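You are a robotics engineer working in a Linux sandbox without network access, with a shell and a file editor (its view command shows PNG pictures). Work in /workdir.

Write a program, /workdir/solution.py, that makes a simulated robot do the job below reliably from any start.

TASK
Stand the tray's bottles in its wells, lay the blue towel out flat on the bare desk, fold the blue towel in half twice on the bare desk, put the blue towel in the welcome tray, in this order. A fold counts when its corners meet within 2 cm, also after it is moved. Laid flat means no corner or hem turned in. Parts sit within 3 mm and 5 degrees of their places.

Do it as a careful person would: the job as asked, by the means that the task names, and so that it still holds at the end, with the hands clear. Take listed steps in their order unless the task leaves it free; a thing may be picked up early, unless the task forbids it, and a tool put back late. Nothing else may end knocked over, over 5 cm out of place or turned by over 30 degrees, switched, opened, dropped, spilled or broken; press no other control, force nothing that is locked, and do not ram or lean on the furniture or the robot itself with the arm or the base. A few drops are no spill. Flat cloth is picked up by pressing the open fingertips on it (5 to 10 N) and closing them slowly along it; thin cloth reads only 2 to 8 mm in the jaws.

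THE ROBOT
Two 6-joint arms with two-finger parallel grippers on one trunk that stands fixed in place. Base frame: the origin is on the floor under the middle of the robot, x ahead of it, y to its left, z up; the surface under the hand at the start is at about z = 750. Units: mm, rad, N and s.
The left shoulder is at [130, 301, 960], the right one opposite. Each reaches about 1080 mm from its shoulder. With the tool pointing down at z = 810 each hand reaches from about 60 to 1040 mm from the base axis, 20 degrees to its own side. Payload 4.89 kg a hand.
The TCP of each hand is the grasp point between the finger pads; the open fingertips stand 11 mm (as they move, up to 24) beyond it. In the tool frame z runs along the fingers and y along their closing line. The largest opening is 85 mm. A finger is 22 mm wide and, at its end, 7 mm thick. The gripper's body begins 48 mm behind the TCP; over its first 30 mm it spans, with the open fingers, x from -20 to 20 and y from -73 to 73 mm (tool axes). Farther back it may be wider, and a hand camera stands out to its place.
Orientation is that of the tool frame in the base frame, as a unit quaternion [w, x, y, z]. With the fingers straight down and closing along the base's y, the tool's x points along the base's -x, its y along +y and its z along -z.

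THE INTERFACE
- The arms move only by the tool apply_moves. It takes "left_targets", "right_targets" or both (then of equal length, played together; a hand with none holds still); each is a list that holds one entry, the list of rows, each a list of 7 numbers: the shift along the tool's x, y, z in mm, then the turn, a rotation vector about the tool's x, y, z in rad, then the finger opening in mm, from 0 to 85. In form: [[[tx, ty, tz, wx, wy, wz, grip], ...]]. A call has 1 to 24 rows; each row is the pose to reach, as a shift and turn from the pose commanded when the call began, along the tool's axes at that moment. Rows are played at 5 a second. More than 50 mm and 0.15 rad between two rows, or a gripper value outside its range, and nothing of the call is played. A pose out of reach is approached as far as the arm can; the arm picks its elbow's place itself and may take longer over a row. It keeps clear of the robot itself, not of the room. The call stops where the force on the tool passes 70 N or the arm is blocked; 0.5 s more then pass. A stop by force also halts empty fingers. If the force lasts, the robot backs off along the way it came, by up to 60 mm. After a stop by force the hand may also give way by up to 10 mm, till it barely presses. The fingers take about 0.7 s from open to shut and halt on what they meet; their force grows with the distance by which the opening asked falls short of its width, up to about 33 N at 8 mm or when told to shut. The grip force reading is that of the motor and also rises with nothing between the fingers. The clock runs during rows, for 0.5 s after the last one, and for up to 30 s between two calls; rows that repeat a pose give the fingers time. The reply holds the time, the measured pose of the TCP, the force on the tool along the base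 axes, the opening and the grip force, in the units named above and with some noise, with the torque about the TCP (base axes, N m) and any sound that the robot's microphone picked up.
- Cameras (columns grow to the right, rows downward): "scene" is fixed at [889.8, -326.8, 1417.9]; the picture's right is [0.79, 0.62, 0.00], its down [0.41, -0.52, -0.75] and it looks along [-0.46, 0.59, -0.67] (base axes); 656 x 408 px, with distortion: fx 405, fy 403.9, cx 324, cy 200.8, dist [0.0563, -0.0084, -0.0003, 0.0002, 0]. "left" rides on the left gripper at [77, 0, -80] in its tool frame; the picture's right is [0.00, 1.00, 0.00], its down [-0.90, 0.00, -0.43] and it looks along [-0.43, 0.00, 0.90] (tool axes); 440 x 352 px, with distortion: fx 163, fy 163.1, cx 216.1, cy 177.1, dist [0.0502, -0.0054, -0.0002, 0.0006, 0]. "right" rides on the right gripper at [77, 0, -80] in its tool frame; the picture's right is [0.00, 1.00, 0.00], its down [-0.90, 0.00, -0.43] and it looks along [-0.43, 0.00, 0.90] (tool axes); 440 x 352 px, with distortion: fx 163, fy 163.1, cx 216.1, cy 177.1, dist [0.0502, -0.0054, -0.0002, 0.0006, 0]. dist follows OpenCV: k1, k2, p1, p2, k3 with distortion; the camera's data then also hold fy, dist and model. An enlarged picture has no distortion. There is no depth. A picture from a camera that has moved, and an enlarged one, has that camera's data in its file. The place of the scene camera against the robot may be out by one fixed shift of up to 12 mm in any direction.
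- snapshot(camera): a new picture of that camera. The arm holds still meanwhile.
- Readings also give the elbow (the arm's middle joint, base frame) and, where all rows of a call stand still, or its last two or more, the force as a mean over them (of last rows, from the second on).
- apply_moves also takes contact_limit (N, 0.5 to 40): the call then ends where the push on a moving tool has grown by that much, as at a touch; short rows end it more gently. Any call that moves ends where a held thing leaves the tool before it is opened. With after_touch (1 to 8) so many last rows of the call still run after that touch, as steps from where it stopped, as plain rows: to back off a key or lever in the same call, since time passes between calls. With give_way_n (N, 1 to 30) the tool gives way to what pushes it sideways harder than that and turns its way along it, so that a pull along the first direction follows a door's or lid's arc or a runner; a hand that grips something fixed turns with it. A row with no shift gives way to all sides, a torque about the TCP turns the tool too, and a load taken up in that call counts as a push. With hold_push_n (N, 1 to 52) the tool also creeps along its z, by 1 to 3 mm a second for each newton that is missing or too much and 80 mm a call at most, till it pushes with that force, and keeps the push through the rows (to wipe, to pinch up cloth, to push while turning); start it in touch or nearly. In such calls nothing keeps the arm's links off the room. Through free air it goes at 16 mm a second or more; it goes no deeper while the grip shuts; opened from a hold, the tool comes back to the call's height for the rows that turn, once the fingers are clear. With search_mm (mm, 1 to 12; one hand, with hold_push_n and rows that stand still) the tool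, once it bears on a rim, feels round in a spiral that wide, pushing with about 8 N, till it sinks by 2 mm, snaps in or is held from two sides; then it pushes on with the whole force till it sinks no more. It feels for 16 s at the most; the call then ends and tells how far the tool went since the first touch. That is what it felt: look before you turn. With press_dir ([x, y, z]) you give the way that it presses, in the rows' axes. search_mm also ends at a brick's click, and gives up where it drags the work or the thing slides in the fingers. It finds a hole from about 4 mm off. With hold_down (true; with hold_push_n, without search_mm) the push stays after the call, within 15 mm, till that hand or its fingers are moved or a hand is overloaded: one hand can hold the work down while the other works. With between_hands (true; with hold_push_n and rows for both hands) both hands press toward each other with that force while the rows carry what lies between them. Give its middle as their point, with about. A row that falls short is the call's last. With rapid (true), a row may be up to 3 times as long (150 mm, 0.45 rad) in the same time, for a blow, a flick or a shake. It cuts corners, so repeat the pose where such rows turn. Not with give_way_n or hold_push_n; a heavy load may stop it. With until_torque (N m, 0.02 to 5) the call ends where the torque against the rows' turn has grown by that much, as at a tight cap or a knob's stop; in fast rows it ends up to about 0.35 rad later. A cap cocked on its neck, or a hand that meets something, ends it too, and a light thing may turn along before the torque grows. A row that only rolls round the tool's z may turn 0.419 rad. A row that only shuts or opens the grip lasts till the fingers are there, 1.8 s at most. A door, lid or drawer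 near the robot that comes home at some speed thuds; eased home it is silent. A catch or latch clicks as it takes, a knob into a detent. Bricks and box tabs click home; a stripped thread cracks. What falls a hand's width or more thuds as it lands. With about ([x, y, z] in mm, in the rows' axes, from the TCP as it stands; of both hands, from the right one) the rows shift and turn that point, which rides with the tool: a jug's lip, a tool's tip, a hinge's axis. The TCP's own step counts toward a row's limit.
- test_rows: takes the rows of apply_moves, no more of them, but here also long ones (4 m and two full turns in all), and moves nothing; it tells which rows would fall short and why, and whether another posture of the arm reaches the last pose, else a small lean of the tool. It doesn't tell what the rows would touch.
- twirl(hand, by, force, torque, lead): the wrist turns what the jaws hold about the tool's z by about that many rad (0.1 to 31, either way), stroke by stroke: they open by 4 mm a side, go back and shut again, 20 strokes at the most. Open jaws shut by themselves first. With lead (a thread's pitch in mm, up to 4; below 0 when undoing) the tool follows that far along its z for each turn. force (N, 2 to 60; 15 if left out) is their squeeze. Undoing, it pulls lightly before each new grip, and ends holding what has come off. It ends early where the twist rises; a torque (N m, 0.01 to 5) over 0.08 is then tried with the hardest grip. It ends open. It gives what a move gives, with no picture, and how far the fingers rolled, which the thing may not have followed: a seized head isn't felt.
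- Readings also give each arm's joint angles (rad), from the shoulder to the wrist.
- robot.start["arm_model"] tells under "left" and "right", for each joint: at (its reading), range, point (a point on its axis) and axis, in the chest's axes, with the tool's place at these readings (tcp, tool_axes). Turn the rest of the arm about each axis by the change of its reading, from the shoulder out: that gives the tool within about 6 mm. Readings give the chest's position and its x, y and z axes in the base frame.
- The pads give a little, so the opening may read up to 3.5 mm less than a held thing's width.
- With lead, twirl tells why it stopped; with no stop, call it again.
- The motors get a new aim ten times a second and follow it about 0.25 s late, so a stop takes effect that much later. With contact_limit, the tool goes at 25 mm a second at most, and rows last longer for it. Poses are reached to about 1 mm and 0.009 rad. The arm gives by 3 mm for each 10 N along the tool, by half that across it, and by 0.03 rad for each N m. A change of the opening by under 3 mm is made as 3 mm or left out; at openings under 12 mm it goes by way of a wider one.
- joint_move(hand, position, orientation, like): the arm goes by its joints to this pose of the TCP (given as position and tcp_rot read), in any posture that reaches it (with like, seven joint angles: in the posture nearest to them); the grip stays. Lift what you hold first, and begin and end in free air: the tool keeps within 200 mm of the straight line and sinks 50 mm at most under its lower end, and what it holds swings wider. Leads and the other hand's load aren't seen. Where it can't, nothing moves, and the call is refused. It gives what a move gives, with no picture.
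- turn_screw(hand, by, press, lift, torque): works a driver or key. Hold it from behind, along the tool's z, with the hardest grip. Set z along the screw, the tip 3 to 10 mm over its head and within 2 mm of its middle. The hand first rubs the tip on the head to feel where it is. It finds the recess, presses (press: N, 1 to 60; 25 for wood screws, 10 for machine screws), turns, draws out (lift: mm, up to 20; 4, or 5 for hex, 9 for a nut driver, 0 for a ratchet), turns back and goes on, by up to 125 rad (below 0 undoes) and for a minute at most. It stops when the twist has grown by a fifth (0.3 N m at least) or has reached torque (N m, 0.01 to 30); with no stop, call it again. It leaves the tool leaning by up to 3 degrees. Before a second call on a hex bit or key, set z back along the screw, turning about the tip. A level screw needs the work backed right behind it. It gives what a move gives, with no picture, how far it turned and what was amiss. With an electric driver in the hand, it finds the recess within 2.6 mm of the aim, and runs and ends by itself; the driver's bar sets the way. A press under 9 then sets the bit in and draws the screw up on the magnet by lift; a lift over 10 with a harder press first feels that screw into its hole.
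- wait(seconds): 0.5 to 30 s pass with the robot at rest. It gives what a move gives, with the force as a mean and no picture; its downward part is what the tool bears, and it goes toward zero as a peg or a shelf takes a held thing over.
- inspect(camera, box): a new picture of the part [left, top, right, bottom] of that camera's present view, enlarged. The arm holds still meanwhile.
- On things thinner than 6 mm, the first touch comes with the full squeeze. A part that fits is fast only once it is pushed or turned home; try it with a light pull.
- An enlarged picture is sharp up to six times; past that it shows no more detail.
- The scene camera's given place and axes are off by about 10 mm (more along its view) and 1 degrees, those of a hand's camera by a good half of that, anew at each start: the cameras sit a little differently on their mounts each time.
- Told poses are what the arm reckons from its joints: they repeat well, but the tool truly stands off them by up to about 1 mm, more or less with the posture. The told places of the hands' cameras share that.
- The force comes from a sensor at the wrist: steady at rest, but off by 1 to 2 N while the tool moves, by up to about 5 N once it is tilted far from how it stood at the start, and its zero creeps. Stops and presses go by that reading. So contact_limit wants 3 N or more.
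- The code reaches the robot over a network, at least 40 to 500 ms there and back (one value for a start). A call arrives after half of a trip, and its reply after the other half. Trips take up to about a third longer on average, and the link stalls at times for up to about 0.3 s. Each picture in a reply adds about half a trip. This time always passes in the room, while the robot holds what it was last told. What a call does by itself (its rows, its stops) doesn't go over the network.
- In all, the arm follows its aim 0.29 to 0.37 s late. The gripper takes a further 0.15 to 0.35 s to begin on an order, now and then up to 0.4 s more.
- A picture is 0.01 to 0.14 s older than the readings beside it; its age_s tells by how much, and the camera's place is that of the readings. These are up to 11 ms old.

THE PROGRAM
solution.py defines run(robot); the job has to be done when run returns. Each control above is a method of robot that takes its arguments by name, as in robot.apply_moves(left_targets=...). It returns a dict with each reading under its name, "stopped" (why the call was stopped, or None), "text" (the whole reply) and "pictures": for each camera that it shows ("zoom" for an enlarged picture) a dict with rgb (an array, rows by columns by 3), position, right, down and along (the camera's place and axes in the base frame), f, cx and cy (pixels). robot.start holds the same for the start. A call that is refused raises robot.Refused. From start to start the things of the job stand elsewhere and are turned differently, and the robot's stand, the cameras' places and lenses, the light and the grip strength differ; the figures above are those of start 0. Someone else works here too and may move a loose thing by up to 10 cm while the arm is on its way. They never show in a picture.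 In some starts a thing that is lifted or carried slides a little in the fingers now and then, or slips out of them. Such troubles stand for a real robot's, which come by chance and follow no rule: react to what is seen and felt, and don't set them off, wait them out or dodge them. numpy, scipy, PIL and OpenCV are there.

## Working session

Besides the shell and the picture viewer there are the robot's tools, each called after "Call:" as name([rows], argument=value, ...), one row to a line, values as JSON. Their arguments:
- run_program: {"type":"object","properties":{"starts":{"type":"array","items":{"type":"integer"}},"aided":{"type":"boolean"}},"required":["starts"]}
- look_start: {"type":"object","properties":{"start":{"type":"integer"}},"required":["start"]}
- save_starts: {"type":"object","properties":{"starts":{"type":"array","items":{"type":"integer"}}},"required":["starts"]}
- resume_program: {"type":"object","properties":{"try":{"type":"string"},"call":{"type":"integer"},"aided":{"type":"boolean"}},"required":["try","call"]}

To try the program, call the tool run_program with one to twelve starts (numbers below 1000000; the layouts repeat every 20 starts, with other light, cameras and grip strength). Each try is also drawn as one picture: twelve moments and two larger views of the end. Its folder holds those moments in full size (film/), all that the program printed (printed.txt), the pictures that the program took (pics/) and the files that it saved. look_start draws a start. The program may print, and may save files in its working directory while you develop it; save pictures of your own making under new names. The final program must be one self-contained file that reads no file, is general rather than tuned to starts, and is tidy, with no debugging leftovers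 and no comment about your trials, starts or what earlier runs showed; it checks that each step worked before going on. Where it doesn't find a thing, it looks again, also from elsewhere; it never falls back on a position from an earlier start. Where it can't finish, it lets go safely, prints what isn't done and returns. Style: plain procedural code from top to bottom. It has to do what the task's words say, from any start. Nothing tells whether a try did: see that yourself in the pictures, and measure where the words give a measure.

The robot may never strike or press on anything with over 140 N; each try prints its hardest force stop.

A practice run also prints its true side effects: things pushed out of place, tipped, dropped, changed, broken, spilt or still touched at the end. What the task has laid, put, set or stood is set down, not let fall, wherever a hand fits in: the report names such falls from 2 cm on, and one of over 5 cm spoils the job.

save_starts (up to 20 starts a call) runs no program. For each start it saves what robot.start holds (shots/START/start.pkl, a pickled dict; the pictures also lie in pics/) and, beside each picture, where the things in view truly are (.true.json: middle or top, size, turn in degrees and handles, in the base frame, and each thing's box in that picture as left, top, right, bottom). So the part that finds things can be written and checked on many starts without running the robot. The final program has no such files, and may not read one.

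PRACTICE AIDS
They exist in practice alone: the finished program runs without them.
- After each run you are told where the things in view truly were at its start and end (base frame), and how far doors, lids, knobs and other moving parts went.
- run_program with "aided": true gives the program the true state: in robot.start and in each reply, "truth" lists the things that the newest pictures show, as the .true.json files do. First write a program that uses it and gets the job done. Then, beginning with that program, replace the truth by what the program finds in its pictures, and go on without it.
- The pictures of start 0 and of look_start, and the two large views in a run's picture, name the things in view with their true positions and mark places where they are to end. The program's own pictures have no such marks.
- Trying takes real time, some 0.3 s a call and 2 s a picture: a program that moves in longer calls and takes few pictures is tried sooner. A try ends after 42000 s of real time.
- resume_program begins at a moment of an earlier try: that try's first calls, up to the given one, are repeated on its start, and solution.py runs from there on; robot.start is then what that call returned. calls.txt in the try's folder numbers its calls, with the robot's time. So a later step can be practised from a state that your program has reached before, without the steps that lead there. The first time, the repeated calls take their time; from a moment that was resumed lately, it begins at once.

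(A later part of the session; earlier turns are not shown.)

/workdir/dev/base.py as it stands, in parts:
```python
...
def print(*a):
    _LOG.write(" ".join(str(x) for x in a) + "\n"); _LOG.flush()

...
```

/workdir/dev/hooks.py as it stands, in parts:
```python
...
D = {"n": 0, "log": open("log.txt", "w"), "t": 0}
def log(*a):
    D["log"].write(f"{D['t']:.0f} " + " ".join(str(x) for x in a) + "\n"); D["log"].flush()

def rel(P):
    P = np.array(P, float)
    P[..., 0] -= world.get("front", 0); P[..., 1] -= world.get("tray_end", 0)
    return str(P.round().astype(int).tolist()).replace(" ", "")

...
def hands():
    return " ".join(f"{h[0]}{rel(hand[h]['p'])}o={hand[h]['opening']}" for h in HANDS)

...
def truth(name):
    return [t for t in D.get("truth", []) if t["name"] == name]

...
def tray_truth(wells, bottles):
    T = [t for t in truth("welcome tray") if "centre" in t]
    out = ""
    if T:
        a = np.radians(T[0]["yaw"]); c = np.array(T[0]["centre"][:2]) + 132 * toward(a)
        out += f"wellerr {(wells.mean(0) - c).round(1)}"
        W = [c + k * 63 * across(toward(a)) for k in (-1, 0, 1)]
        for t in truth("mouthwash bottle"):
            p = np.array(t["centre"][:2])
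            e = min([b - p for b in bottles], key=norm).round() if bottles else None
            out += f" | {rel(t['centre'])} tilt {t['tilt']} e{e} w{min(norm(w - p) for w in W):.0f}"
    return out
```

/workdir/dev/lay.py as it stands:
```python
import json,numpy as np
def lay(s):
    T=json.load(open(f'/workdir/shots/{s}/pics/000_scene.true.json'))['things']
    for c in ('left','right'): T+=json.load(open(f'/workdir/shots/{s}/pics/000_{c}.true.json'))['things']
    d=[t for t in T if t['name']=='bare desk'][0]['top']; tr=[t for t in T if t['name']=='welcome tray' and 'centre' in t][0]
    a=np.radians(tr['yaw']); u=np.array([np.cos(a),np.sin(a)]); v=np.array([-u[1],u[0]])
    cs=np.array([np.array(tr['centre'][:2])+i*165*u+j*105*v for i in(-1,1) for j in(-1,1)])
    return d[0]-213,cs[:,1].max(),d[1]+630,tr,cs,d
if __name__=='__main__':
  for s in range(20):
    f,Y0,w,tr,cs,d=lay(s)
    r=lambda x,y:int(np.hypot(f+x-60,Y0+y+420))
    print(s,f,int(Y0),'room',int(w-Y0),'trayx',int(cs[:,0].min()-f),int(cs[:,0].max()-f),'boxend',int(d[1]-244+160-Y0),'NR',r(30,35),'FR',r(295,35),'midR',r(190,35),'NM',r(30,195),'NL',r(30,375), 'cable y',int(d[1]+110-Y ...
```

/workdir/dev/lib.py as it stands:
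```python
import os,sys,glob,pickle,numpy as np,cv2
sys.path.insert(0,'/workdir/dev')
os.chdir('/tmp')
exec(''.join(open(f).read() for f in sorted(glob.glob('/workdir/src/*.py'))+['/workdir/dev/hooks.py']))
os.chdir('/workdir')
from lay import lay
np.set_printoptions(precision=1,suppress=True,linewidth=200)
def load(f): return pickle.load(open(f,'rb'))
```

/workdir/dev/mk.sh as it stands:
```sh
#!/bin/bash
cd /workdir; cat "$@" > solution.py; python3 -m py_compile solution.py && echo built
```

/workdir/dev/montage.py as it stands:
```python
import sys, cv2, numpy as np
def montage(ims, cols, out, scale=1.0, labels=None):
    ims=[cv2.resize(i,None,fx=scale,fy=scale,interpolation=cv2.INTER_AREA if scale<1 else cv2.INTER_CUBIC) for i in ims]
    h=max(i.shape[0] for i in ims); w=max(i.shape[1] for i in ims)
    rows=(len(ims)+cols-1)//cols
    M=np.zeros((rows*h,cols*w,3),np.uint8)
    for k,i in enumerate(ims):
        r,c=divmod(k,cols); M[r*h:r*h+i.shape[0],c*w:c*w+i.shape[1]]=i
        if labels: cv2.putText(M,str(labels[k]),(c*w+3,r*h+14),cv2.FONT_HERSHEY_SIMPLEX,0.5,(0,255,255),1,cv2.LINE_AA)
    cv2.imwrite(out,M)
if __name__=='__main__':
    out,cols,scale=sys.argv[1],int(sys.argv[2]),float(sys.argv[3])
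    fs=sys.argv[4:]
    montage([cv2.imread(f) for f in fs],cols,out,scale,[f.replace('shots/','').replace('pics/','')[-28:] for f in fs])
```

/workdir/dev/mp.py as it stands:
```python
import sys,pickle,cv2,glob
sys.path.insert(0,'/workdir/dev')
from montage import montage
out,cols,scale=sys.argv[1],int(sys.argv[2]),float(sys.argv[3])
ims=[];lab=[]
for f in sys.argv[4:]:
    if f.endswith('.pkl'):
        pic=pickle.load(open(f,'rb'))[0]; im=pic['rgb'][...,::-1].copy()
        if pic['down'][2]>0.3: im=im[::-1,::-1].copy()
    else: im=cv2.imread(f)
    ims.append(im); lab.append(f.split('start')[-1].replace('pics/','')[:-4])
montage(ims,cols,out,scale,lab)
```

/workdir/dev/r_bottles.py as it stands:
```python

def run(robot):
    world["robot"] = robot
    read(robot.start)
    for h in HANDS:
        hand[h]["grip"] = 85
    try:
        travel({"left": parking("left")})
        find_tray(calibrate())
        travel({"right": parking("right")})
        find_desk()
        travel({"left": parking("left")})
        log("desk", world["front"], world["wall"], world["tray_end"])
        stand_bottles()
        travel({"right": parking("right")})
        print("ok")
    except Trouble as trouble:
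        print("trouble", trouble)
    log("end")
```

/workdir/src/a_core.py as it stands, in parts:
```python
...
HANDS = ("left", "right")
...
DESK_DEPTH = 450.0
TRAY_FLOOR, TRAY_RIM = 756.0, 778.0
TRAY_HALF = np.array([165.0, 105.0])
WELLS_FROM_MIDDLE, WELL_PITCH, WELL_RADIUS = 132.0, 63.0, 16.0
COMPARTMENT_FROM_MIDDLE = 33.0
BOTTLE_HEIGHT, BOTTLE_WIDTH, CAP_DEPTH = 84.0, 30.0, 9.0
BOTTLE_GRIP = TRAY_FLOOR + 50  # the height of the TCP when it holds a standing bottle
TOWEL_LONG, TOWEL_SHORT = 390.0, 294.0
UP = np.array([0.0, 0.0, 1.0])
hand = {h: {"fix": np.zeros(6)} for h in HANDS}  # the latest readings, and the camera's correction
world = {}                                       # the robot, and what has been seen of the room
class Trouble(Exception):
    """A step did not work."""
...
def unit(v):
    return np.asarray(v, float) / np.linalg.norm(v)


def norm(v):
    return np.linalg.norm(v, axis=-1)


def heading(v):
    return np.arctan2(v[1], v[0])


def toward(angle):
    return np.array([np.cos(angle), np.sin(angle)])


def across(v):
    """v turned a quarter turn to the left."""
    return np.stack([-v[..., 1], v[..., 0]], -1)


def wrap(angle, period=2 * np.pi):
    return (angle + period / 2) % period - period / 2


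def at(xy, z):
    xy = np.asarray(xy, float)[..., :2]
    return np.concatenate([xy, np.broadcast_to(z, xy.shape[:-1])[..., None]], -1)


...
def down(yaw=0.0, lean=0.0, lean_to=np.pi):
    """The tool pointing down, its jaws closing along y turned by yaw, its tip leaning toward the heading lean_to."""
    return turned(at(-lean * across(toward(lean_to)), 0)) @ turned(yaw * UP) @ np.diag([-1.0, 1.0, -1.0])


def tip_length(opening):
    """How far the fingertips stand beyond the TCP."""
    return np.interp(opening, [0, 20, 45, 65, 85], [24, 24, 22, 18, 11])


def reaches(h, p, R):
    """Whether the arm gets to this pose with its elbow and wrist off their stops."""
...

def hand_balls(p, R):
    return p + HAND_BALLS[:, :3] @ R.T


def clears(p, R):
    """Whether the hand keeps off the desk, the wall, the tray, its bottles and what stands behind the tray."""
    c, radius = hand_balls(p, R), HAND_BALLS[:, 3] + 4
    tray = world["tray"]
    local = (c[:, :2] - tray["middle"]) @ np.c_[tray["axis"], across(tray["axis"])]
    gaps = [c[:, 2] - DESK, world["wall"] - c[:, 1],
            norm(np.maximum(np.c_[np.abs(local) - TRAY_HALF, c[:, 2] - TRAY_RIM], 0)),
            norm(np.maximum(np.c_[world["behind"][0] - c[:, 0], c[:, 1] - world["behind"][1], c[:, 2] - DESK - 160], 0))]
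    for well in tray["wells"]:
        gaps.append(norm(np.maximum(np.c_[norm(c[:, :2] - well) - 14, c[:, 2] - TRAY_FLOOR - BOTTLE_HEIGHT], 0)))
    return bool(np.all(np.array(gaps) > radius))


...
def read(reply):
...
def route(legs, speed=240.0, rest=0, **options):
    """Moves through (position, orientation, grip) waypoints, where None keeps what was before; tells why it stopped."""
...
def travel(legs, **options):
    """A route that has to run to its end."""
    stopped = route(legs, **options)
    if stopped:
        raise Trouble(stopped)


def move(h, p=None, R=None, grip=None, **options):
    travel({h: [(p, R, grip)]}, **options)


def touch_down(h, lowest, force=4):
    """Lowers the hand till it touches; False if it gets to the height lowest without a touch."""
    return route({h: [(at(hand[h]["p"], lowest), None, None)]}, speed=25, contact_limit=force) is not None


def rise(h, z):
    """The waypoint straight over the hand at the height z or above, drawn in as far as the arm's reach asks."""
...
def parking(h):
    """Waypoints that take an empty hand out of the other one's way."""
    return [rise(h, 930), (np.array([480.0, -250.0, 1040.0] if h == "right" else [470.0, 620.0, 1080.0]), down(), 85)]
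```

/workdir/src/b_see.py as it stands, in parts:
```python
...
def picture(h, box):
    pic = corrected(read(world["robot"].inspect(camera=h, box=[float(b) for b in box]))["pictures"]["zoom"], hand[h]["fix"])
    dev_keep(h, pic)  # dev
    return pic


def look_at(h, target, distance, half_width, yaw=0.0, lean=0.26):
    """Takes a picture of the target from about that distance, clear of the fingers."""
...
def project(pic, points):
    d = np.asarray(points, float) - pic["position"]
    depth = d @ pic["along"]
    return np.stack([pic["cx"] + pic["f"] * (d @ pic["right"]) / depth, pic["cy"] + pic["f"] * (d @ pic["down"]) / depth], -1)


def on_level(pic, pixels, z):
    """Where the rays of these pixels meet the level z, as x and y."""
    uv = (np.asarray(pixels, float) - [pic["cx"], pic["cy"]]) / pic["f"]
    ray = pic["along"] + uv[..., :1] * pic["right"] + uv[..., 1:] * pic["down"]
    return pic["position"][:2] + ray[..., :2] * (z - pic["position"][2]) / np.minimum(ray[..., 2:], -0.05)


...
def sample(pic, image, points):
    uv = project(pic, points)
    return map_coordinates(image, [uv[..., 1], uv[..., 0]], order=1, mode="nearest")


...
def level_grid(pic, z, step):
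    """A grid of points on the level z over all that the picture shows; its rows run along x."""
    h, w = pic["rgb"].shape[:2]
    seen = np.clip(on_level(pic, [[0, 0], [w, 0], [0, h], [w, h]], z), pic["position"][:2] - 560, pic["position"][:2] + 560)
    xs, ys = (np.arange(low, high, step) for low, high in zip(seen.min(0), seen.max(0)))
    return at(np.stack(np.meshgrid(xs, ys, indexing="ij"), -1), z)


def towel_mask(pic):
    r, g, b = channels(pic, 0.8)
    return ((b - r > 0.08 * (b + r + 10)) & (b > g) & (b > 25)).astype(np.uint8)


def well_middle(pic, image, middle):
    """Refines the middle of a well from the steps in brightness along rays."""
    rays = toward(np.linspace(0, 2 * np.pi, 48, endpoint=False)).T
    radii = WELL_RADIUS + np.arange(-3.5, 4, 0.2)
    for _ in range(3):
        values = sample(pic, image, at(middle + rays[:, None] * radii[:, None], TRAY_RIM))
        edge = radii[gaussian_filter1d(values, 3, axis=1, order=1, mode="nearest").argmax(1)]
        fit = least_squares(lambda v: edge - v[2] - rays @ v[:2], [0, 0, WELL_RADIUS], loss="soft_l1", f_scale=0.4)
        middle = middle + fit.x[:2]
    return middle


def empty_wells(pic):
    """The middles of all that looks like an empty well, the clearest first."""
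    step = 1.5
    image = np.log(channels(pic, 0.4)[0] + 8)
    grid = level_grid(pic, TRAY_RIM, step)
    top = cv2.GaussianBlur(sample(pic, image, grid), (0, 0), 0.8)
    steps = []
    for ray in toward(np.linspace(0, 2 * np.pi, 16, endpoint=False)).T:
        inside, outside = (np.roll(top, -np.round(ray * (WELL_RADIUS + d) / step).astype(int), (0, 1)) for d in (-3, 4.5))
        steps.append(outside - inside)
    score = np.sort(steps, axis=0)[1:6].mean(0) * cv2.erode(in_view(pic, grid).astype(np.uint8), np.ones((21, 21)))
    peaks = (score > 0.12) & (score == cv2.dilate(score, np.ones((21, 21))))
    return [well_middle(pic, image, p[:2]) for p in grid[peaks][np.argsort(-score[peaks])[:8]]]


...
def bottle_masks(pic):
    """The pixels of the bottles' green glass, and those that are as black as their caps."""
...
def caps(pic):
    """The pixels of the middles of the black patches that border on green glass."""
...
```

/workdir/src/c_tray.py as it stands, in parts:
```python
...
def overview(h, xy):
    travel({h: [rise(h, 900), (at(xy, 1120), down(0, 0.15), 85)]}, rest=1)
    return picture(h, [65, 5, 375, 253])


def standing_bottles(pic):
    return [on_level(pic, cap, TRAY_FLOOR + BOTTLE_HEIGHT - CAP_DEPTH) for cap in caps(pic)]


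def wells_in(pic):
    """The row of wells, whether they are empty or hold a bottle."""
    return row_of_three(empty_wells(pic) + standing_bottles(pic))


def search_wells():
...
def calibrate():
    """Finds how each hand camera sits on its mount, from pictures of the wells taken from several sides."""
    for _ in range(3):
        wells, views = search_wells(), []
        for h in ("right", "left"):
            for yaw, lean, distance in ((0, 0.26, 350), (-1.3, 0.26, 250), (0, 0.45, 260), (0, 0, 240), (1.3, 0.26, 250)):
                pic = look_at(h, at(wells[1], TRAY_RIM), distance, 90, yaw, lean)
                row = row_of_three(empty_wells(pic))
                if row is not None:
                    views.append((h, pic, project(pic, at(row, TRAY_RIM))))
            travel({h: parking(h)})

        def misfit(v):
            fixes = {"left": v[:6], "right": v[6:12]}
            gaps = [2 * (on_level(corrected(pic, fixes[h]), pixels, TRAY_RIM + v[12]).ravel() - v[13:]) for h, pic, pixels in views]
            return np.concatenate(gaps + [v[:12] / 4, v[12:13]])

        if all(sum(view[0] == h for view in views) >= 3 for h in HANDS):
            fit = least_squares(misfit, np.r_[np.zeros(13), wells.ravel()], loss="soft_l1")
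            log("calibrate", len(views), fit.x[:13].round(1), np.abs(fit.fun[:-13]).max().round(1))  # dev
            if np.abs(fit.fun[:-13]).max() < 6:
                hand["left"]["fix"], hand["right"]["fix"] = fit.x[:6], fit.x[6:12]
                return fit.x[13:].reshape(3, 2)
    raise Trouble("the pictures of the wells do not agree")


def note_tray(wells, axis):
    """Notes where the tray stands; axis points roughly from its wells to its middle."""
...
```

Call:
resume_program(try="010_start17", call=34, aided=true)

```text
start 17: the program ran to its end; ended at 226 s after 109 calls; force stops 0; side effects: none; picture: runs/011_start17/film.png
truly, at the start (base frame, mm): welcome tray middle [580.0, 159.0, 764.0], turned 94.0 degrees; mouthwash bottle middle [607.0, 55.0, 798.0], turned 94.0 degrees; mouthwash bottle middle [557.0, 124.0, 798.0], turned 94.0 degrees; mouthwash bottle middle [592.0, 199.0, 798.0], turned 94.0 degrees; blue towel middle [618.0, 460.0, 771.0], its own corners [[625.0, 508.0, 753.0], [696.0, 398.0, 753.0], [622.0, 340.0, 755.0], [516.0, 547.0, 753.0]], 29% lying open; bare desk top [665.0, 294.0, 750.0], turned -90.0 degrees; welcome tray top [582.0, 126.0, 756.0], turned 94.0 degrees; white box middle [863.0, 50.0, 825.0], turned -93.0 degrees
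truly, at the end (base frame, mm): welcome tray middle [580.0, 159.0, 764.0], turned 94.0 degrees; mouthwash bottle middle [607.0, 55.0, 798.0], turned 94.0 degrees; mouthwash bottle middle [557.0, 124.0, 798.0], turned 94.0 degrees; mouthwash bottle middle [589.0, 207.0, 798.0], turned 99.0 degrees; blue towel middle [618.0, 460.0, 771.0], its own corners [[625.0, 508.0, 753.0], [696.0, 398.0, 753.0], [622.0, 340.0, 755.0], [516.0, 547.0, 753.0]], 29% lying open; bare desk top [665.0, 294.0, 750.0], turned -90.0 degrees; welcome tray top [582.0, 126.0, 756.0], turned 94.0 degrees; white box middle [863.0, 50.0, 825.0], turned -93.0 degrees; thick USB cable middle [970.0, 266.0, 759.0]
806 0 120 (30.0, 36.1, [0.3, -0.8, 0.4]) -> 29.6 None 798.0 0 None
797 0 120 (29.6, 36.1, [0.0, -0.8, 0.7]) -> 29.6 None 818.0 0 None
797 0 40 (29.6, 35.8, [0.2, -0.7, 0.3]) -> 29.6 None 818.0 0 None
797 24 120 (29.6, 20.6, [0.1, -0.4, -0.1]) -> 29.6 None 817.0 0 None
806 0 40 (29.6, 36.3, [0.1, -0.4, 0.7]) -> 29.6 None 818.0 0 None
806 24 120 (29.6, 21.1, [0.0, -1.1, 0.1]) -> 29.6 None 818.0 0 None
797 0 120 (29.6, 35.8, [0.0, -0.6, 0.4]) -> 29.6 None 817.0 1 None
806 0 120 (29.6, 35.7, [0.1, -0.5, 0.4]) -> 29.6 None 798.0 0 None
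797 27 40 (29.6, 17.0, [0.0, 0.1, 0.5]) -> 29.6 None 818.0 0 None
797 0 120 (29.6, 36.1, [-0.2, -0.8, -0.1]) -> 29.6 None 817.0 0 None
806 0 120 (29.6, 35.5, [-0.2, -0.2, 0.6]) -> 29.6 None 818.0 1 None
797 0 120 (29.6, 35.5, [0.2, -1.1, 0.4]) -> 29.6 None 818.0 0 None
```

```bash
cd /workdir; cat > dev/r_seat.py <<'E'

def run(robot):
    world["robot"] = robot
    read(robot.start)
    for h in HANDS:
        hand[h]["grip"] = 85
    picture("right", [150, 130, 290, 242])
    def bottle():
        return min(truth("mouthwash bottle"), key=lambda t: norm(np.array(t["centre"][:2]) - hand["right"]["p"][:2]))
    def well():
        T = [t for t in truth("welcome tray") if "centre" in t][0]
        return np.array(T["centre"][:2]) + 132 * toward(np.radians(T["yaw"]))
    b = bottle()
    move("right", at(b["centre"], 870), down(), 52)
    route({"right": [(at(b["centre"], 797), None, None)]}, speed=25, contact_limit=5)
    move("right", grip=23, rest=2)
    move("right", at(b["centre"], 832), speed=60)
    w0 = well()
    for err in ([2.5, 0], [0, -2.5], [-1.5, 1.5]):
      for variant in "ABCD":
        picture("right", [150, 130, 290, 242])
        w = well()
        move("right", at(w + err, 828), down(), speed=80, rest=1)
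        t0 = D["t"]
        touch_down("right", 803)
        p1 = hand["right"]["p"].copy(); F = D["last"]["right_force"]
        if p1[2] > 808:
            if variant == "A":
                route({"right": [(None, None, None)]}, rest=12, hold_push_n=6, give_way_n=1)
            elif variant == "B":
                route({"right": [(at(p1, 803), None, None)]}, speed=8, give_way_n=2, contact_limit=15)
            elif variant == "C":
                route({"right": [(at(p1, 803), None, None)]}, speed=10, contact_limit=15)
            else:
                route({"right": [(at(p1, 803), None, None)]}, speed=8, give_way_n=1, contact_limit=8)
        p2 = hand["right"]["p"].copy(); F2 = D["last"]["right_force"]
        ang = Rotation.from_matrix(down().T @ hand["right"]["R"]).magnitude()
        picture("right", [150, 130, 290, 242])
        print(variant, err, "touch", (p1 - at(w, 0)).round(1), F, "end", (p2 - at(w, 0)).round(1), F2, f"ang {ang:.3f} t {D['t'] - t0:.0f} tray", (well() - w).round(1), "b", (np.array(bottle()["centre"]) - p2).round(), bottle()["tilt"])
        move("right", at(p2, 832), speed=60)
E
dev/mk.sh src/*.py dev/hooks.py dev/r_seat.py
```

```text
built
```

Call:
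resume_program(try="010_start17", call=34, aided=true)

```text
start 17: the program crashed; ended at 79 s after 19 calls; force stops 0; side effects: wel bottle2 is still touched; picture: runs/012_start17/film.png
truly, at the start (base frame, mm): welcome tray middle [580.0, 159.0, 764.0], turned 94.0 degrees; mouthwash bottle middle [607.0, 55.0, 798.0], turned 94.0 degrees; mouthwash bottle middle [557.0, 124.0, 798.0], turned 94.0 degrees; mouthwash bottle middle [592.0, 199.0, 798.0], turned 94.0 degrees; blue towel middle [618.0, 460.0, 771.0], its own corners [[625.0, 508.0, 753.0], [696.0, 398.0, 753.0], [622.0, 340.0, 755.0], [516.0, 547.0, 753.0]], 29% lying open; bare desk top [665.0, 294.0, 750.0], turned -90.0 degrees; welcome tray top [582.0, 126.0, 756.0], turned 94.0 degrees; white box middle [863.0, 50.0, 825.0], turned -93.0 degrees
truly, at the end (base frame, mm): welcome tray middle [565.0, 269.0, 764.0], turned 96.0 degrees; mouthwash bottle middle [595.0, 167.0, 798.0], turned 96.0 degrees; mouthwash bottle middle [543.0, 234.0, 798.0], turned 96.0 degrees; mouthwash bottle middle [562.0, 348.0, 802.0], turned 99.0 degrees; blue towel middle [610.0, 504.0, 774.0], its own corners [[622.0, 548.0, 753.0], [683.0, 468.0, 753.0], [606.0, 442.0, 753.0], [511.0, 549.0, 753.0]], 25% lying open; bare desk top [665.0, 294.0, 750.0], turned -90.0 degrees; welcome tray top [568.0, 237.0, 756.0], turned 96.0 degrees; thick USB cable middle [970.0, 266.0, 759.0]; white box middle [863.0, 50.0, 825.0], turned -93.0 degrees
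A [2.5, 0] touch [ 2.900e+00 -4.000e-01  8.275e+02] [0.5, -1.6, 0.6] end [ 2.700e+00 -7.000e-01  8.274e+02] [0.0, -1.5, 5.3] ang 0.009 t 4 tray [-9.3 52.8] b [ -0.   0. -29.] 0
B [2.5, 0] touch [  3.3  -2.2 827.6] [0.0, -3.8, 0.2] end [  2.9  -2.6 827.5] [-0.4, -1.5, 1.7] ang 0.008 t 3 tray [-9.3 50.8] b [ -0.   0. -30.] 0
Traceback (most recent call last):
  File "solution.py", line 612, in run
    move("right", at(w + err, 828), down(), speed=80, rest=1)
    ~~~~^^^^^^^^^^^^^^^^^^^^^^^^^^^^^^^^^^^^^^^^^^^^^^^^^^^^^
  File "solution.py", line 176, in move
    travel({h: [(p, R, grip)]}, **options)
    ~~~~~~^^^^^^^^^^^^^^^^^^^^^^^^^^^^^^^^
  File "solution.py", line 172, in travel
    raise Trouble(stopped)
<run_path>.Trouble: a hand fell short
```

```bash
cd /workdir; cat > dev/r_grip.py <<'E'

def run(robot):
    world["robot"] = robot
    read(robot.start)
    for h in HANDS:
        hand[h]["grip"] = 85
    picture("right", [150, 130, 290, 242])
    def bottle():
        return min(truth("mouthwash bottle"), key=lambda t: norm(np.array(t["centre"][:2]) - hand["right"]["p"][:2]))
    for z, g, steps in [(797, 0, (4, 10, 16, 22, 28, 35)), (797, 0, (35, 35)), (797, 0, (35, 35)), (797, 23, (35, 35)), (806, 0, (35, 35)), (806, 23, (35, 35)), (797, 0, (35, 35)), (806, 0, (35, 35))]:
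        b = bottle()
        move("right", at(b["centre"], 870), down(), 52)
        route({"right": [(at(b["centre"], z), None, None)]}, speed=25, contact_limit=5)
        move("right", grip=g, rest=2)
        out = []
        for k, dz in enumerate(steps):
            s = route({"right": [(at(b["centre"], z + dz) + [0, -20 * (k == len(steps) - 1), 0], None, None)]}, speed=80, rest=2)
            F, G = D["last"]["right_force"][2], D["last"]["right_gripper_force"]
            picture("right", [150, 130, 290, 242])
            out.append(f"{dz}: up {bottle()['centre'][2] - 798:.0f} o {hand['right']['opening']} F {F} G {G}")
        print(z, g, " | ".join(out))
        route({"right": [(at(b["centre"], z + dz), None, None)]}, speed=25, contact_limit=4)
        touch_down("right", z - 3)
        move("right", grip=48, rest=3)
        move("right", at(hand["right"]["p"], 870))
        picture("right", [150, 130, 290, 242])
        if bottle()["tilt"] > 20: return
E
dev/mk.sh src/*.py dev/hooks.py dev/r_grip.py
```

```text
built
```

Call:
resume_program(try="010_start17", call=34, aided=true)

```text
start 17: the program ran to its end; ended at 136 s after 57 calls; force stops 0; side effects: none; picture: runs/013_start17/film.png
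truly, at the start (base frame, mm): welcome tray middle [580.0, 159.0, 764.0], turned 94.0 degrees; mouthwash bottle middle [607.0, 55.0, 798.0], turned 94.0 degrees; mouthwash bottle middle [557.0, 124.0, 798.0], turned 94.0 degrees; mouthwash bottle middle [592.0, 199.0, 798.0], turned 94.0 degrees; blue towel middle [618.0, 460.0, 771.0], its own corners [[625.0, 508.0, 753.0], [696.0, 398.0, 753.0], [622.0, 340.0, 755.0], [516.0, 547.0, 753.0]], 29% lying open; bare desk top [665.0, 294.0, 750.0], turned -90.0 degrees; welcome tray top [582.0, 126.0, 756.0], turned 94.0 degrees; white box middle [863.0, 50.0, 825.0], turned -93.0 degrees
truly, at the end (base frame, mm): welcome tray middle [580.0, 159.0, 764.0], turned 94.0 degrees; mouthwash bottle middle [607.0, 55.0, 798.0], turned 94.0 degrees; mouthwash bottle middle [557.0, 124.0, 798.0], turned 94.0 degrees; mouthwash bottle middle [533.0, 202.0, 771.0], turned 88.0 degrees; blue towel middle [618.0, 460.0, 771.0], its own corners [[625.0, 508.0, 753.0], [696.0, 398.0, 753.0], [622.0, 340.0, 755.0], [516.0, 547.0, 753.0]], 29% lying open; bare desk top [665.0, 294.0, 750.0], turned -90.0 degrees; welcome tray top [582.0, 126.0, 756.0], turned 94.0 degrees; white box middle [863.0, 50.0, 825.0], turned -93.0 degrees; thick USB cable middle [970.0, 266.0, 759.0]
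797 0 4: up 3 o 30.0 F -0.4 G 35.2 | 10: up 10 o 30.0 F -0.5 G 35.3 | 16: up 15 o 30.0 F -0.9 G 35.6 | 22: up 22 o 30.0 F -0.5 G 35.1 | 28: up 28 o 30.0 F -0.2 G 35.6 | 35: up 35 o 30.0 F -0.5 G 35.6
797 0 35: up 34 o 30.0 F -0.5 G 35.6 | 35: up 34 o 30.0 F -0.4 G 36.3
797 0 35: up 34 o 29.6 F -0.8 G 35.9 | 35: up 35 o 29.6 F -0.5 G 36.0
797 23 35: up 35 o 29.6 F -0.8 G 27.3 | 35: up 34 o 29.6 F -0.4 G 27.4
```

```bash
cd /workdir; cat runs/013_start17/log.txt; tail -12 runs/013_start17/calls.txt; ls runs/013_start17/*.pkl | tail -4; python3 dev/mp.py view/a.png 4 0.7 $(ls runs/013_start17/*.pkl | tail -4)
```

```text
132 STOP stopped in row 4 (right hand): the held thing left the tool; the commanded pose is now the measured one l[471,620,1080]o=85.2 r[592,200,815]o=23.6
80 119.1 s apply_moves
81 122.9 s apply_moves
82 125.6 s apply_moves
83 127.4 s apply_moves
84 127.5 s inspect
85 129.2 s apply_moves
86 129.3 s inspect
87 131.2 s apply_moves
88 132.5 s apply_moves
89 134.3 s apply_moves
90 135.5 s apply_moves
91 135.6 s inspect
runs/013_start17/045_r.pkl
runs/013_start17/050_r.pkl
runs/013_start17/052_r.pkl
runs/013_start17/057_r.pkl
```

View /workdir/view/a.png

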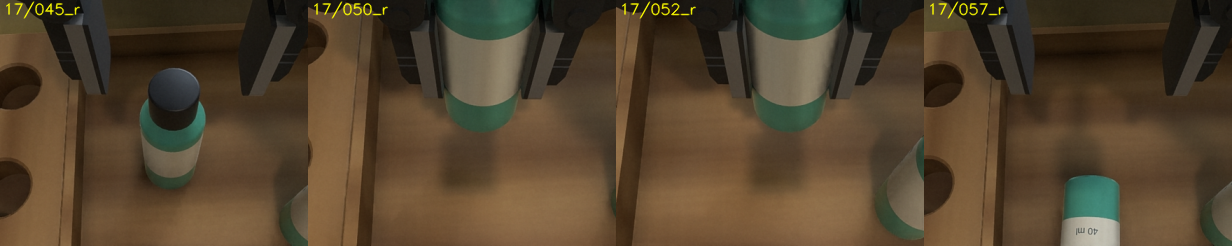

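```bash
cd /workdir; sed -n 33,37p runs/010_start6/calls.txt; python3 - <<'E'
s=open('/workdir/dev/r_seat.py').read()
s=s.replace('''        w = well()
''','''        w = well()
        if bottle()["centre"][2] < hand["right"]["p"][2] - 5:
            print("slid"); return
''').replace('(p1 - at(w, 0)).round(1)','(p1 - at(w, 800)).round(1)').replace('(p2 - at(w, 0)).round(1)','(p2 - at(w, 800)).round(1)').replace('grip=23','grip=0')
open('/workdir/dev/r_seat.py','w').write(s)
E
dev/mk.sh src/*.py dev/hooks.py dev/r_seat.py
```

```text
33 53.9 s inspect
34 55.7 s apply_moves
35 55.8 s inspect
36 59.6 s apply_moves
37 61.4 s apply_moves
built
```

Call:
resume_program(try="010_start6", call=34, aided=true)

```text
start 6: the program ran to its end; ended at 143 s after 76 calls; force stops 0; side effects: wel bottle2 is still touched; picture: runs/014_start6/film.png
truly, at the start (base frame, mm): welcome tray middle [629.0, 148.0, 764.0], turned -84.0 degrees; mouthwash bottle middle [598.0, 250.0, 798.0], turned -84.0 degrees; mouthwash bottle middle [650.0, 183.0, 798.0], turned -84.0 degrees; mouthwash bottle middle [618.0, 107.0, 798.0], turned -84.0 degrees; blue towel middle [717.0, 511.0, 771.0], its own corners [[723.0, 557.0, 753.0], [794.0, 447.0, 753.0], [730.0, 392.0, 758.0], [614.0, 594.0, 754.0]], 29% lying open; bare desk top [715.0, 344.0, 750.0], turned -90.0 degrees; welcome tray top [625.0, 180.0, 756.0], turned -84.0 degrees
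truly, at the end (base frame, mm): welcome tray middle [628.0, 147.0, 764.0], turned -84.0 degrees; mouthwash bottle middle [597.0, 250.0, 798.0], turned -84.0 degrees; mouthwash bottle middle [649.0, 182.0, 798.0], turned -84.0 degrees; mouthwash bottle middle [641.0, 17.0, 833.0], turned -84.0 degrees; blue towel middle [717.0, 511.0, 771.0], its own corners [[723.0, 557.0, 753.0], [794.0, 447.0, 753.0], [730.0, 392.0, 758.0], [614.0, 594.0, 754.0]], 29% lying open; bare desk top [715.0, 344.0, 750.0], turned -90.0 degrees; welcome tray top [625.0, 180.0, 756.0], turned -84.0 degrees; white box middle [913.0, 100.0, 825.0], turned -93.0 degrees
A [2.5, 0] touch [ 2.1 -0.2 17.3] [-1.0, -0.4, -0.3] end [ 0.8 -0.7  1.5] [-1.6, -0.7, 4.3] ang 0.003 t 5 tray [0. 0.] b [-1.  0.  0.] 0
B [2.5, 0] touch [ 2.  -0.1 17. ] [-1.5, -0.7, 0.3] end [ 1.2 -0.6 16.3] [-0.4, -0.1, 0.9] ang 0.006 t 4 tray [0. 0.] b [-1. -0.  1.] 0
C [2.5, 0] touch [ 2.8 -0.2 18. ] [-0.9, 0.3, -0.2] end [ 2.1 -0.4 17.1] [-0.5, 0.2, -0.4] ang 0.003 t 3 tray [0. 0.] b [-1.  1.  1.] 0
D [2.5, 0] touch [ 1.8 -0.4 16.5] [-0.6, 0.6, 0.1] end [ 1.6 -0.4 16.4] [-0.5, -0.1, 0.5] ang 0.005 t 3 tray [0. 0.] b [-0.  1.  1.] 0
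A [0, -2.5] touch [ 0.4 -1.6 16.3] [-0.2, 0.6, 0.3] end [ 0.4 -1.6  1.6] [1.7, 1.6, 3.6] ang 0.003 t 5 tray [ 0. -1.] b [-0. -0.  0.] 0
B [0, -2.5] touch [ 0.7 -2.6 17.8] [-0.1, 0.7, -0.2] end [ 0.1 -1.4  2.6] [0.4, 0.6, -0.4] ang 0.005 t 4 tray [0. 0.] b [-1. -0.  0.] 0
C [0, -2.5] touch [ 0.1 -1.7  3. ] [-0.2, 2.8, 0.0] end [ 0.1 -1.7  3. ] [-0.2, 2.8, 0.0] ang 0.007 t 2 tray [0. 0.] b [-1.  0.  1.] 0
D [0, -2.5] touch [ 0.5 -1.8 17.3] [-0.1, 1.1, -0.5] end [ 0.1 -1.1 16.6] [0.3, 1.8, 0.1] ang 0.005 t 3 tray [0. 0.] b [-1.  0.  0.] 0
A [-1.5, 1.5] touch [-0.8  1.6 16.9] [1.2, -0.7, 0.5] end [-0.7  0.8  1.5] [1.1, 0.2, 5.0] ang 0.003 t 5 tray [0. 0.] b [-0.  0.  0.] 0
B [-1.5, 1.5] touch [-0.5  1.6 17.2] [0.1, -0.4, -0.4] end [-0.3  0.9  2.7] [0.3, -0.2, -0.5] ang 0.005 t 4 tray [0. 0.] b [-0.  0.  1.] 0
C [-1.5, 1.5] touch [-0.5  1.4 17.3] [0.6, -0.5, -0.2] end [-0.6  0.5  3.4] [1.5, -2.4, 0.1] ang 0.006 t 4 tray [0. 0.] b [-0. -0.  1.] 0
D [-1.5, 1.5] touch [-0.2  1.3 16.6] [0.2, -0.5, -0.4] end [-0.4  0.9 16. ] [0.5, -1.3, -1.0] ang 0.006 t 3 tray [0. 0.] b [-0.  0.  1.] 0
```

```bash
cd /workdir; python3 - <<'E'
exec(open('/workdir/dev/lib.py').read())
f=sorted(glob.glob('runs/010_start17/*_r.pkl'))[-2]
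pic,T,H,Wd=load(f)
b=[t for t in T if t['name']=='mouthwash bottle' and t['tilt']>45][0]; print(b)
green,black=bottle_masks(pic)
cs=[on_level(pic,c,775) for c in caps(pic)]
c=min(cs,key=lambda c:norm(c-b['centre'][:2])); u=unit(c-b['centre'][:2]); print(c,norm(c-b['centre'][:2]))
d=np.arange(-16,84,2)
for z in (775,785):
  print(''.join('G' if g>.5 else 'K' if k>.5 else '.' for g,k in zip(sample(pic,green.astype(float),at(c-d[:,None]*u,z)),sample(pic,black.astype(float),at(c-d[:,None]*u,z)))))
for f in ['runs/010_start1/039_r.pkl','runs/010_start1/063_r.pkl','runs/010_start17/039_r.pkl']+sorted(glob.glob('runs/010_start6/*_r.pkl')):
    pic,T,H,Wd=load(f); h=H['right']
    if h['opening']>35: continue
    s=np.arange(10,110,2.)
    g=sample(pic,bottle_masks(pic)[0].astype(float),h['p']+np.c_[0*s+15,0*s,s]@h['R'].T)
    print(''.join('G' if x>.5 else '.' for x in g), s[g>.5].max())
E
```

```text
{'name': 'mouthwash bottle', 'centre': [542.0, 237.0, 771.0], 'size': [30.0, 30.0, 84.0], 'yaw': 107.0, 'tilt': 90, 'foot_top_z': [751.0, 791.0]}
[575.7 245.9] 34.86620976606729
....KKKKKKKKGGGGGG..................GGGGGGGGGGG...
.....KKKKKKKGGGGGGG.................GGGGGGGGGGG...
.........GGGGGGGGGG............................... 46.0
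GGGGGGGG.......................................... 24.0
..GGGGGGGGGGGG.................................... 36.0
...........GGGGGGGGGG............................. 50.0
...........GGGGGGGGG.............................. 48.0
...........GGGGGGGGGG............................. 50.0
```

```bash
cd /workdir; python3 - <<'E'
s=open('src/a_core.py').read()
s=s.replace("BOTTLE_GRIP = TRAY_FLOOR + 50  # the height of the TCP when it holds a standing bottle","BOTTLE_GRIP = 43.0  # the height of the TCP over the foot of a held bottle")
s=s.replace('''def clears(p, R):
    """Whether the hand keeps off the desk, the wall, the tray, its bottles and what stands behind the tray."""''','''def clears(p, R, bottles=()):
    """Whether the hand keeps off the desk, the wall, the tray, the bottles and what stands behind the tray."""''')
s=s.replace('''    for well in tray["wells"]:
        gaps.append(norm(np.maximum(np.c_[norm(c[:, :2] - well) - 14''','''    for bottle in (*tray["wells"], *bottles):
        gaps.append(norm(np.maximum(np.c_[norm(c[:, :2] - bottle) - 14''')
s=s.replace("TRAY_FLOOR, TRAY_RIM = 756.0, 778.0","TRAY_FLOOR, TRAY_RIM = 756.0, 778.0\nWELL_MOUTH = 776.5")
open('src/a_core.py','w').write(s)
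s=open('src/b_see.py').read()
s=s.replace("radii[:, None], TRAY_RIM))","radii[:, None], WELL_MOUTH))").replace("grid = level_grid(pic, TRAY_RIM, step)","grid = level_grid(pic, WELL_MOUTH, step)")
open('src/b_see.py','w').write(s)
s=open('src/c_tray.py').read()
s=s.replace("project(pic, at(row, TRAY_RIM))","project(pic, at(row, WELL_MOUTH))").replace("pixels, TRAY_RIM + v[12])","pixels, WELL_MOUTH + v[12])").replace("v[12:13]]","2 * v[12:13]]").replace("fit.x[:13].round(1), np","str(fit.x[:13].round(1).tolist()), np")
open('src/c_tray.py','w').write(s)
E
cat > src/d_bottles.py <<'E'


# ---------------------------------------------------------------- the bottles

def look_at_tray():
    """Notes where the tray is now; gives its empty wells and the bottles that are not in a well."""
    for attempt in range(4):
        axis = world["tray"]["axis"]
        if attempt:
            note_tray(search_wells(), axis)
        pic = look_at("right", at(world["tray"]["middle"] - 15 * axis, 840), 280 + 30 * attempt, 105 + 12 * attempt)
        wells = wells_in(pic)
        if wells is not None:
            note_tray(wells, axis)
            bottles = standing_bottles(pic)
            empty = [well for well in wells if all(norm(well - bottle) > 10 for bottle in bottles)]
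            loose = [bottle for bottle in bottles if norm(wells - bottle).min() > 10]
            log("tray", rel(wells[1]), "loose", rel(loose) if loose else "", "empty", len(empty), tray_truth(wells, bottles))  # dev
            if len(loose) >= len(empty) or loose and attempt > 1:
                return empty, loose
    raise Trouble("a bottle or the tray was not found")


def lying_bottle(pic, cap):
    """The middle of the bottle with this cap and the way from its foot to its cap, if it lies on its side."""
    green, level = bottle_masks(pic)[0].astype(float), TRAY_FLOOR + 22
    top = on_level(pic, cap, level)
    ways = toward(np.linspace(0, 2 * np.pi, 180, endpoint=False)).T

    def greenness(distances):
        patch = np.array(list(product(distances, np.linspace(-12, 12, 9))))
        points = top - patch[:, :1] * ways[:, None] + patch[:, 1:] * across(ways)[:, None]
        return sample(pic, green, at(points, level)).mean(1)

    score = greenness([60, 65, 70]) * (greenness([14, 17]) > 0.4) * (greenness([32, 42]) < 0.3)
    if score.max() < 0.5:
        return None
    way = unit(ways[score > 0.8 * score.max()].sum(0))
    return top - 35 * way, way


def open_and_rise():
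    """Opens the right hand a little and draws it back along its fingers."""
    p, R = hand["right"]["p"], hand["right"]["R"]
    move("right", grip=46, rest=3)
    travel({"right": [(p - 70 * R[:, 2], None, None)]}, speed=100)
    travel({"right": [rise("right", 900)]})


def grip_bottle():
    """Shuts the right hand; it opens again unless it then holds something as wide as a bottle."""
    move("right", grip=0, rest=2)
    log("grip", hands())  # dev
    if abs(hand["right"]["opening"] - BOTTLE_WIDTH) > 4:
        raise Trouble("the jaws missed the bottle")


def take_standing(pic, bottle, others):
    """Grips a standing bottle, with the fingers as far from the other bottles and the towel as they can be."""
    cloth = towel_mask(pic).astype(float)

    def room(yaw):
        fingers = bottle + np.linspace(-60, 60, 13)[:, None] * across(toward(yaw))
        walls = np.abs((fingers[3:-3] - compartment()) @ tray_axes()) - COMPARTMENT_HALF
        gap = min([norm(fingers - other).min() for other in others] + [45])
        return gap - 30 * sample(pic, cloth, at(fingers[3:-3], 790)).max() - 10 * (walls.max() > -5) - 4 * abs(yaw)

    yaw = max(np.linspace(-1.4, 1.2, 14), key=room)
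    travel({"right": [(at(bottle, 900), down(yaw), 52), (at(bottle, 880), None, None)]}, rest=1)
    if all(norm(seen - bottle) > 11 for seen in standing_bottles(picture("right", [150, 130, 290, 242]))):
        raise Trouble("the bottle is no longer where it was")
    if touch_down("right", TRAY_FLOOR + BOTTLE_GRIP) and hand["right"]["p"][2] > TRAY_FLOOR + BOTTLE_GRIP + 6:
        raise Trouble("a finger met something beside the bottle")
    grip_bottle()


def take_lying(middle, R):
    """Grips a lying bottle; one that lies against the tray's wall is first rolled off it."""
    tips = at(middle, TRAY_FLOOR + 2) + [0, 0, 11 * np.hypot(*R[:2, 2])] - 12 * R[:, 2] + 11 * R[2, 2] * -UP
    travel({"right": [rise("right", 900), (at(tips, 900), R, 46), (tips + 45 * UP, None, None)]})
    for _ in range(3):
        touch_down("right", tips[2] - 9)
        if hand["right"]["p"][2] < tips[2] + 6:
            break
        inward = R[:, 1] * np.sign(R[:2, 1] @ (compartment() - middle))
        move("right", hand["right"]["p"] + 3 * UP + 9 * inward, speed=25)
    move("right", hand["right"]["p"] + 2 * UP)
    grip_bottle()


def free_spots(others):
    """Places in the compartment, those with the most room first."""
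    spots = [compartment() + tray_axes() @ offset for offset in product((-55, -25, 0, 25, 55), (-45, 0, 45))]
    return sorted(spots, key=lambda s: norm(s - compartment()) / 4 - min([norm(s - other) for other in others] + [110]))


def set_down_at(spot, R):
    """Lifts the held bottle over the rim, turns it and lowers it till it touches."""
    travel({"right": [(at(hand["right"]["p"], 855), None, None), (at(spot, 855), R, None)]}, speed=120)
    touch_down("right", TRAY_FLOOR + 15)
    open_and_rise()


def stand_up(middle, way, others):
    """Takes a lying bottle aslant and stands it; where it lies awkwardly, lays it handier first."""
    slant = down(heading(way), 0.85, heading(-way))
    grip = at(middle + 6 * way, TRAY_FLOOR + 25)
    if reaches("right", grip + 120 * UP, slant) and clears(grip, slant, others) and abs(heading(way) + 0.5) < 1.6:
        for spot, yaw in product(free_spots(others), (0, -0.5, 0.5, -1)):
            R, p = down(yaw, np.pi / 2 - 0.85, yaw), at(spot, TRAY_FLOOR + 48)
            if reaches("right", p, R) and clears(p + 4 * UP, R, others):
                take_lying(grip[:2], slant)
                return set_down_at(spot, R)
    handy = heading(world["tray"]["axis"] * -np.sign(world["tray"]["axis"][1]))
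    turn = wrap(handy - heading(way))
    yaw = min((wrap(heading(way), np.pi) + k * np.pi for k in (-1, 0, 1)), key=lambda y: abs(y + turn / 2 + 0.3))
    take_lying(middle, down(np.clip(yaw, -2, 1.6)))
    set_down_at(free_spots(others)[0], down(np.clip(yaw + turn, -2, 1.6)))


def held_well(pic):
    """Whether the bottle's foot shows where it should under the jaws."""
    depths = np.arange(10, 100.0)
    front = hand["right"]["p"] + at([BOTTLE_WIDTH / 2, 0], depths) @ hand["right"]["R"].T
    green = depths[sample(pic, bottle_masks(pic)[0].astype(float), front) > 0.5]
    log("held", green.max() if len(green) else None, held_truth())  # dev
    return len(green) > 0 and abs(green.max() + 1 - BOTTLE_GRIP) < 10 and hand["right"]["opening"] > BOTTLE_WIDTH - 2


def carry_to(well, others):
    """Brings the held bottle beside the well and looks at both; gives the well's middle, or None if either has shifted."""
    axis = world["tray"]["axis"]
    start, beside = hand["right"]["p"][:2], well + 56 * axis
    crowded = any(norm(np.linspace(start, beside, 20) - other).min() < 62 for other in others)
    z = TRAY_FLOOR + BOTTLE_GRIP + (100 if crowded else 55)
    R = down(wrap(heading(axis) - np.pi / 2, np.pi))
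    travel({"right": [(at(start, z), None, None), (at(beside, z), R, None)]}, speed=120, rest=1)
    pic = picture("right", [116, 105, 316, 265])
    seen = [w for w in empty_wells(pic) if norm(w - well) < 12]
    log("well seen", [(w - well).round(1) for w in seen], hands())  # dev
    return seen[0] if held_well(pic) and seen else None


def seat_bottle(well):
    """Lowers the held bottle into the well, letting the well's mouth guide it; False if it stays outside."""
    over, seated = TRAY_RIM + BOTTLE_GRIP + 14, TRAY_RIM + tip_length(BOTTLE_WIDTH) + 2
    for miss in ([0, 0], [3.5, 0], [-3.5, 0], [0, 3.5], [0, -3.5]):
        aim = at(well + miss, over)
        if route({"right": [(at(hand["right"]["p"], over), None, None), (aim, None, None)]}, speed=25, rest=1, contact_limit=3):
            return False
        if touch_down("right", seated):
            route({"right": [(None, None, None)]}, rest=12, hold_push_n=6, give_way_n=1)
        log("seat", hands(), held_truth())  # dev
        if hand["right"]["opening"] < BOTTLE_WIDTH - 2:
            return False
        if hand["right"]["p"][2] < seated + 5:
            move("right", at(hand["right"]["p"], seated + 1))
            return True
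    return False


def put_bottle_back(others):
    """Stands the held bottle in the compartment, wherever the tray is now."""
    travel({"right": [rise("right", 880)]}, speed=120)
    if hand["right"]["opening"] > 10:
        wells = wells_in(overview("left", world["tray"]["middle"] + [40, 290]))
        travel({"left": parking("left")})
        if wells is not None:
            note_tray(wells, world["tray"]["axis"])
        spot = min(free_spots(others)[:4], key=lambda s: norm(s - hand["right"]["p"][:2]))
        move("right", at(spot, 880), speed=120)
        touch_down("right", TRAY_FLOOR + 35)


def stand_bottles():
    """Stands the bottles in the wells, the far well first, till a picture shows a cap over each well."""
    for _ in range(30):
        empty, loose = look_at_tray()
        if not empty:
            return
        loose.sort(key=lambda b: (b - empty[-1]) @ world["tray"]["axis"])
        pic = look_at("right", at(loose[0], 830), 190, 95)
        cap = min(caps(pic), key=lambda c: norm(on_level(pic, c, 830) - loose[0]), default=None)
        if cap is None:
            continue
        try:
            lying = lying_bottle(pic, cap)
            if lying:
                log("lying", rel(lying[0]), lying[1].round(2))  # dev
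                stand_up(*lying, loose[1:])
                continue
            take_standing(pic, on_level(pic, cap, TRAY_FLOOR + BOTTLE_HEIGHT - CAP_DEPTH), loose[1:])
            well = carry_to(empty[-1], loose[1:])
            if well is None or not seat_bottle(well):
                put_bottle_back(loose[1:])
        except Trouble as trouble:
            log("trouble", trouble)  # dev
        open_and_rise()
    raise Trouble("not every well holds a bottle")
E
python3 - <<'E'
s=open('/workdir/src/a_core.py').read()
s=s.replace("COMPARTMENT_FROM_MIDDLE = 33.0","COMPARTMENT_FROM_MIDDLE, COMPARTMENT_HALF = 33.0, np.array([124.0, 97.0])")
s=s.replace('''def hand_balls(p, R):''','''def tray_axes():
    return np.c_[world["tray"]["axis"], across(world["tray"]["axis"])]


def compartment():
    return world["tray"]["middle"] + COMPARTMENT_FROM_MIDDLE * world["tray"]["axis"]


def hand_balls(p, R):''')
s=s.replace('''@ np.c_[tray["axis"], across(tray["axis"])]''','@ tray_axes()')
s=s.replace('''    xy = np.asarray(xy, float)[..., :2]
    return np.concatenate([xy, np.broadcast_to(z, xy.shape[:-1])[..., None]], -1)''','''    xy = np.asarray(xy, float)
    return np.stack(np.broadcast_arrays(xy[..., 0], xy[..., 1], z), -1)''')
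open('/workdir/src/a_core.py','w').write(s)
s=open('/workdir/dev/hooks.py').read()
s+='''
def held_truth():
    T = truth("mouthwash bottle")
    if not T: return ""
    b = min(T, key=lambda t: norm(np.array(t["centre"][:2]) - hand["right"]["p"][:2]))
    return f"held {(np.array(b['centre']) - hand['right']['p']).round()} tilt {b['tilt']}"
'''
s=s.replace('''out += f" | {rel(t['centre'])} tilt {t['tilt']} e{e} w{min(norm(w - p) for w in W):.0f}"''','''out += f" | z{t['centre'][2]:.0f} t{t['tilt']} w{min(norm(w - p) for w in W):.0f}"''')
open('/workdir/dev/hooks.py','w').write(s)
E
dev/mk.sh src/*.py dev/hooks.py dev/r_bottles.py
```

```text
built
```

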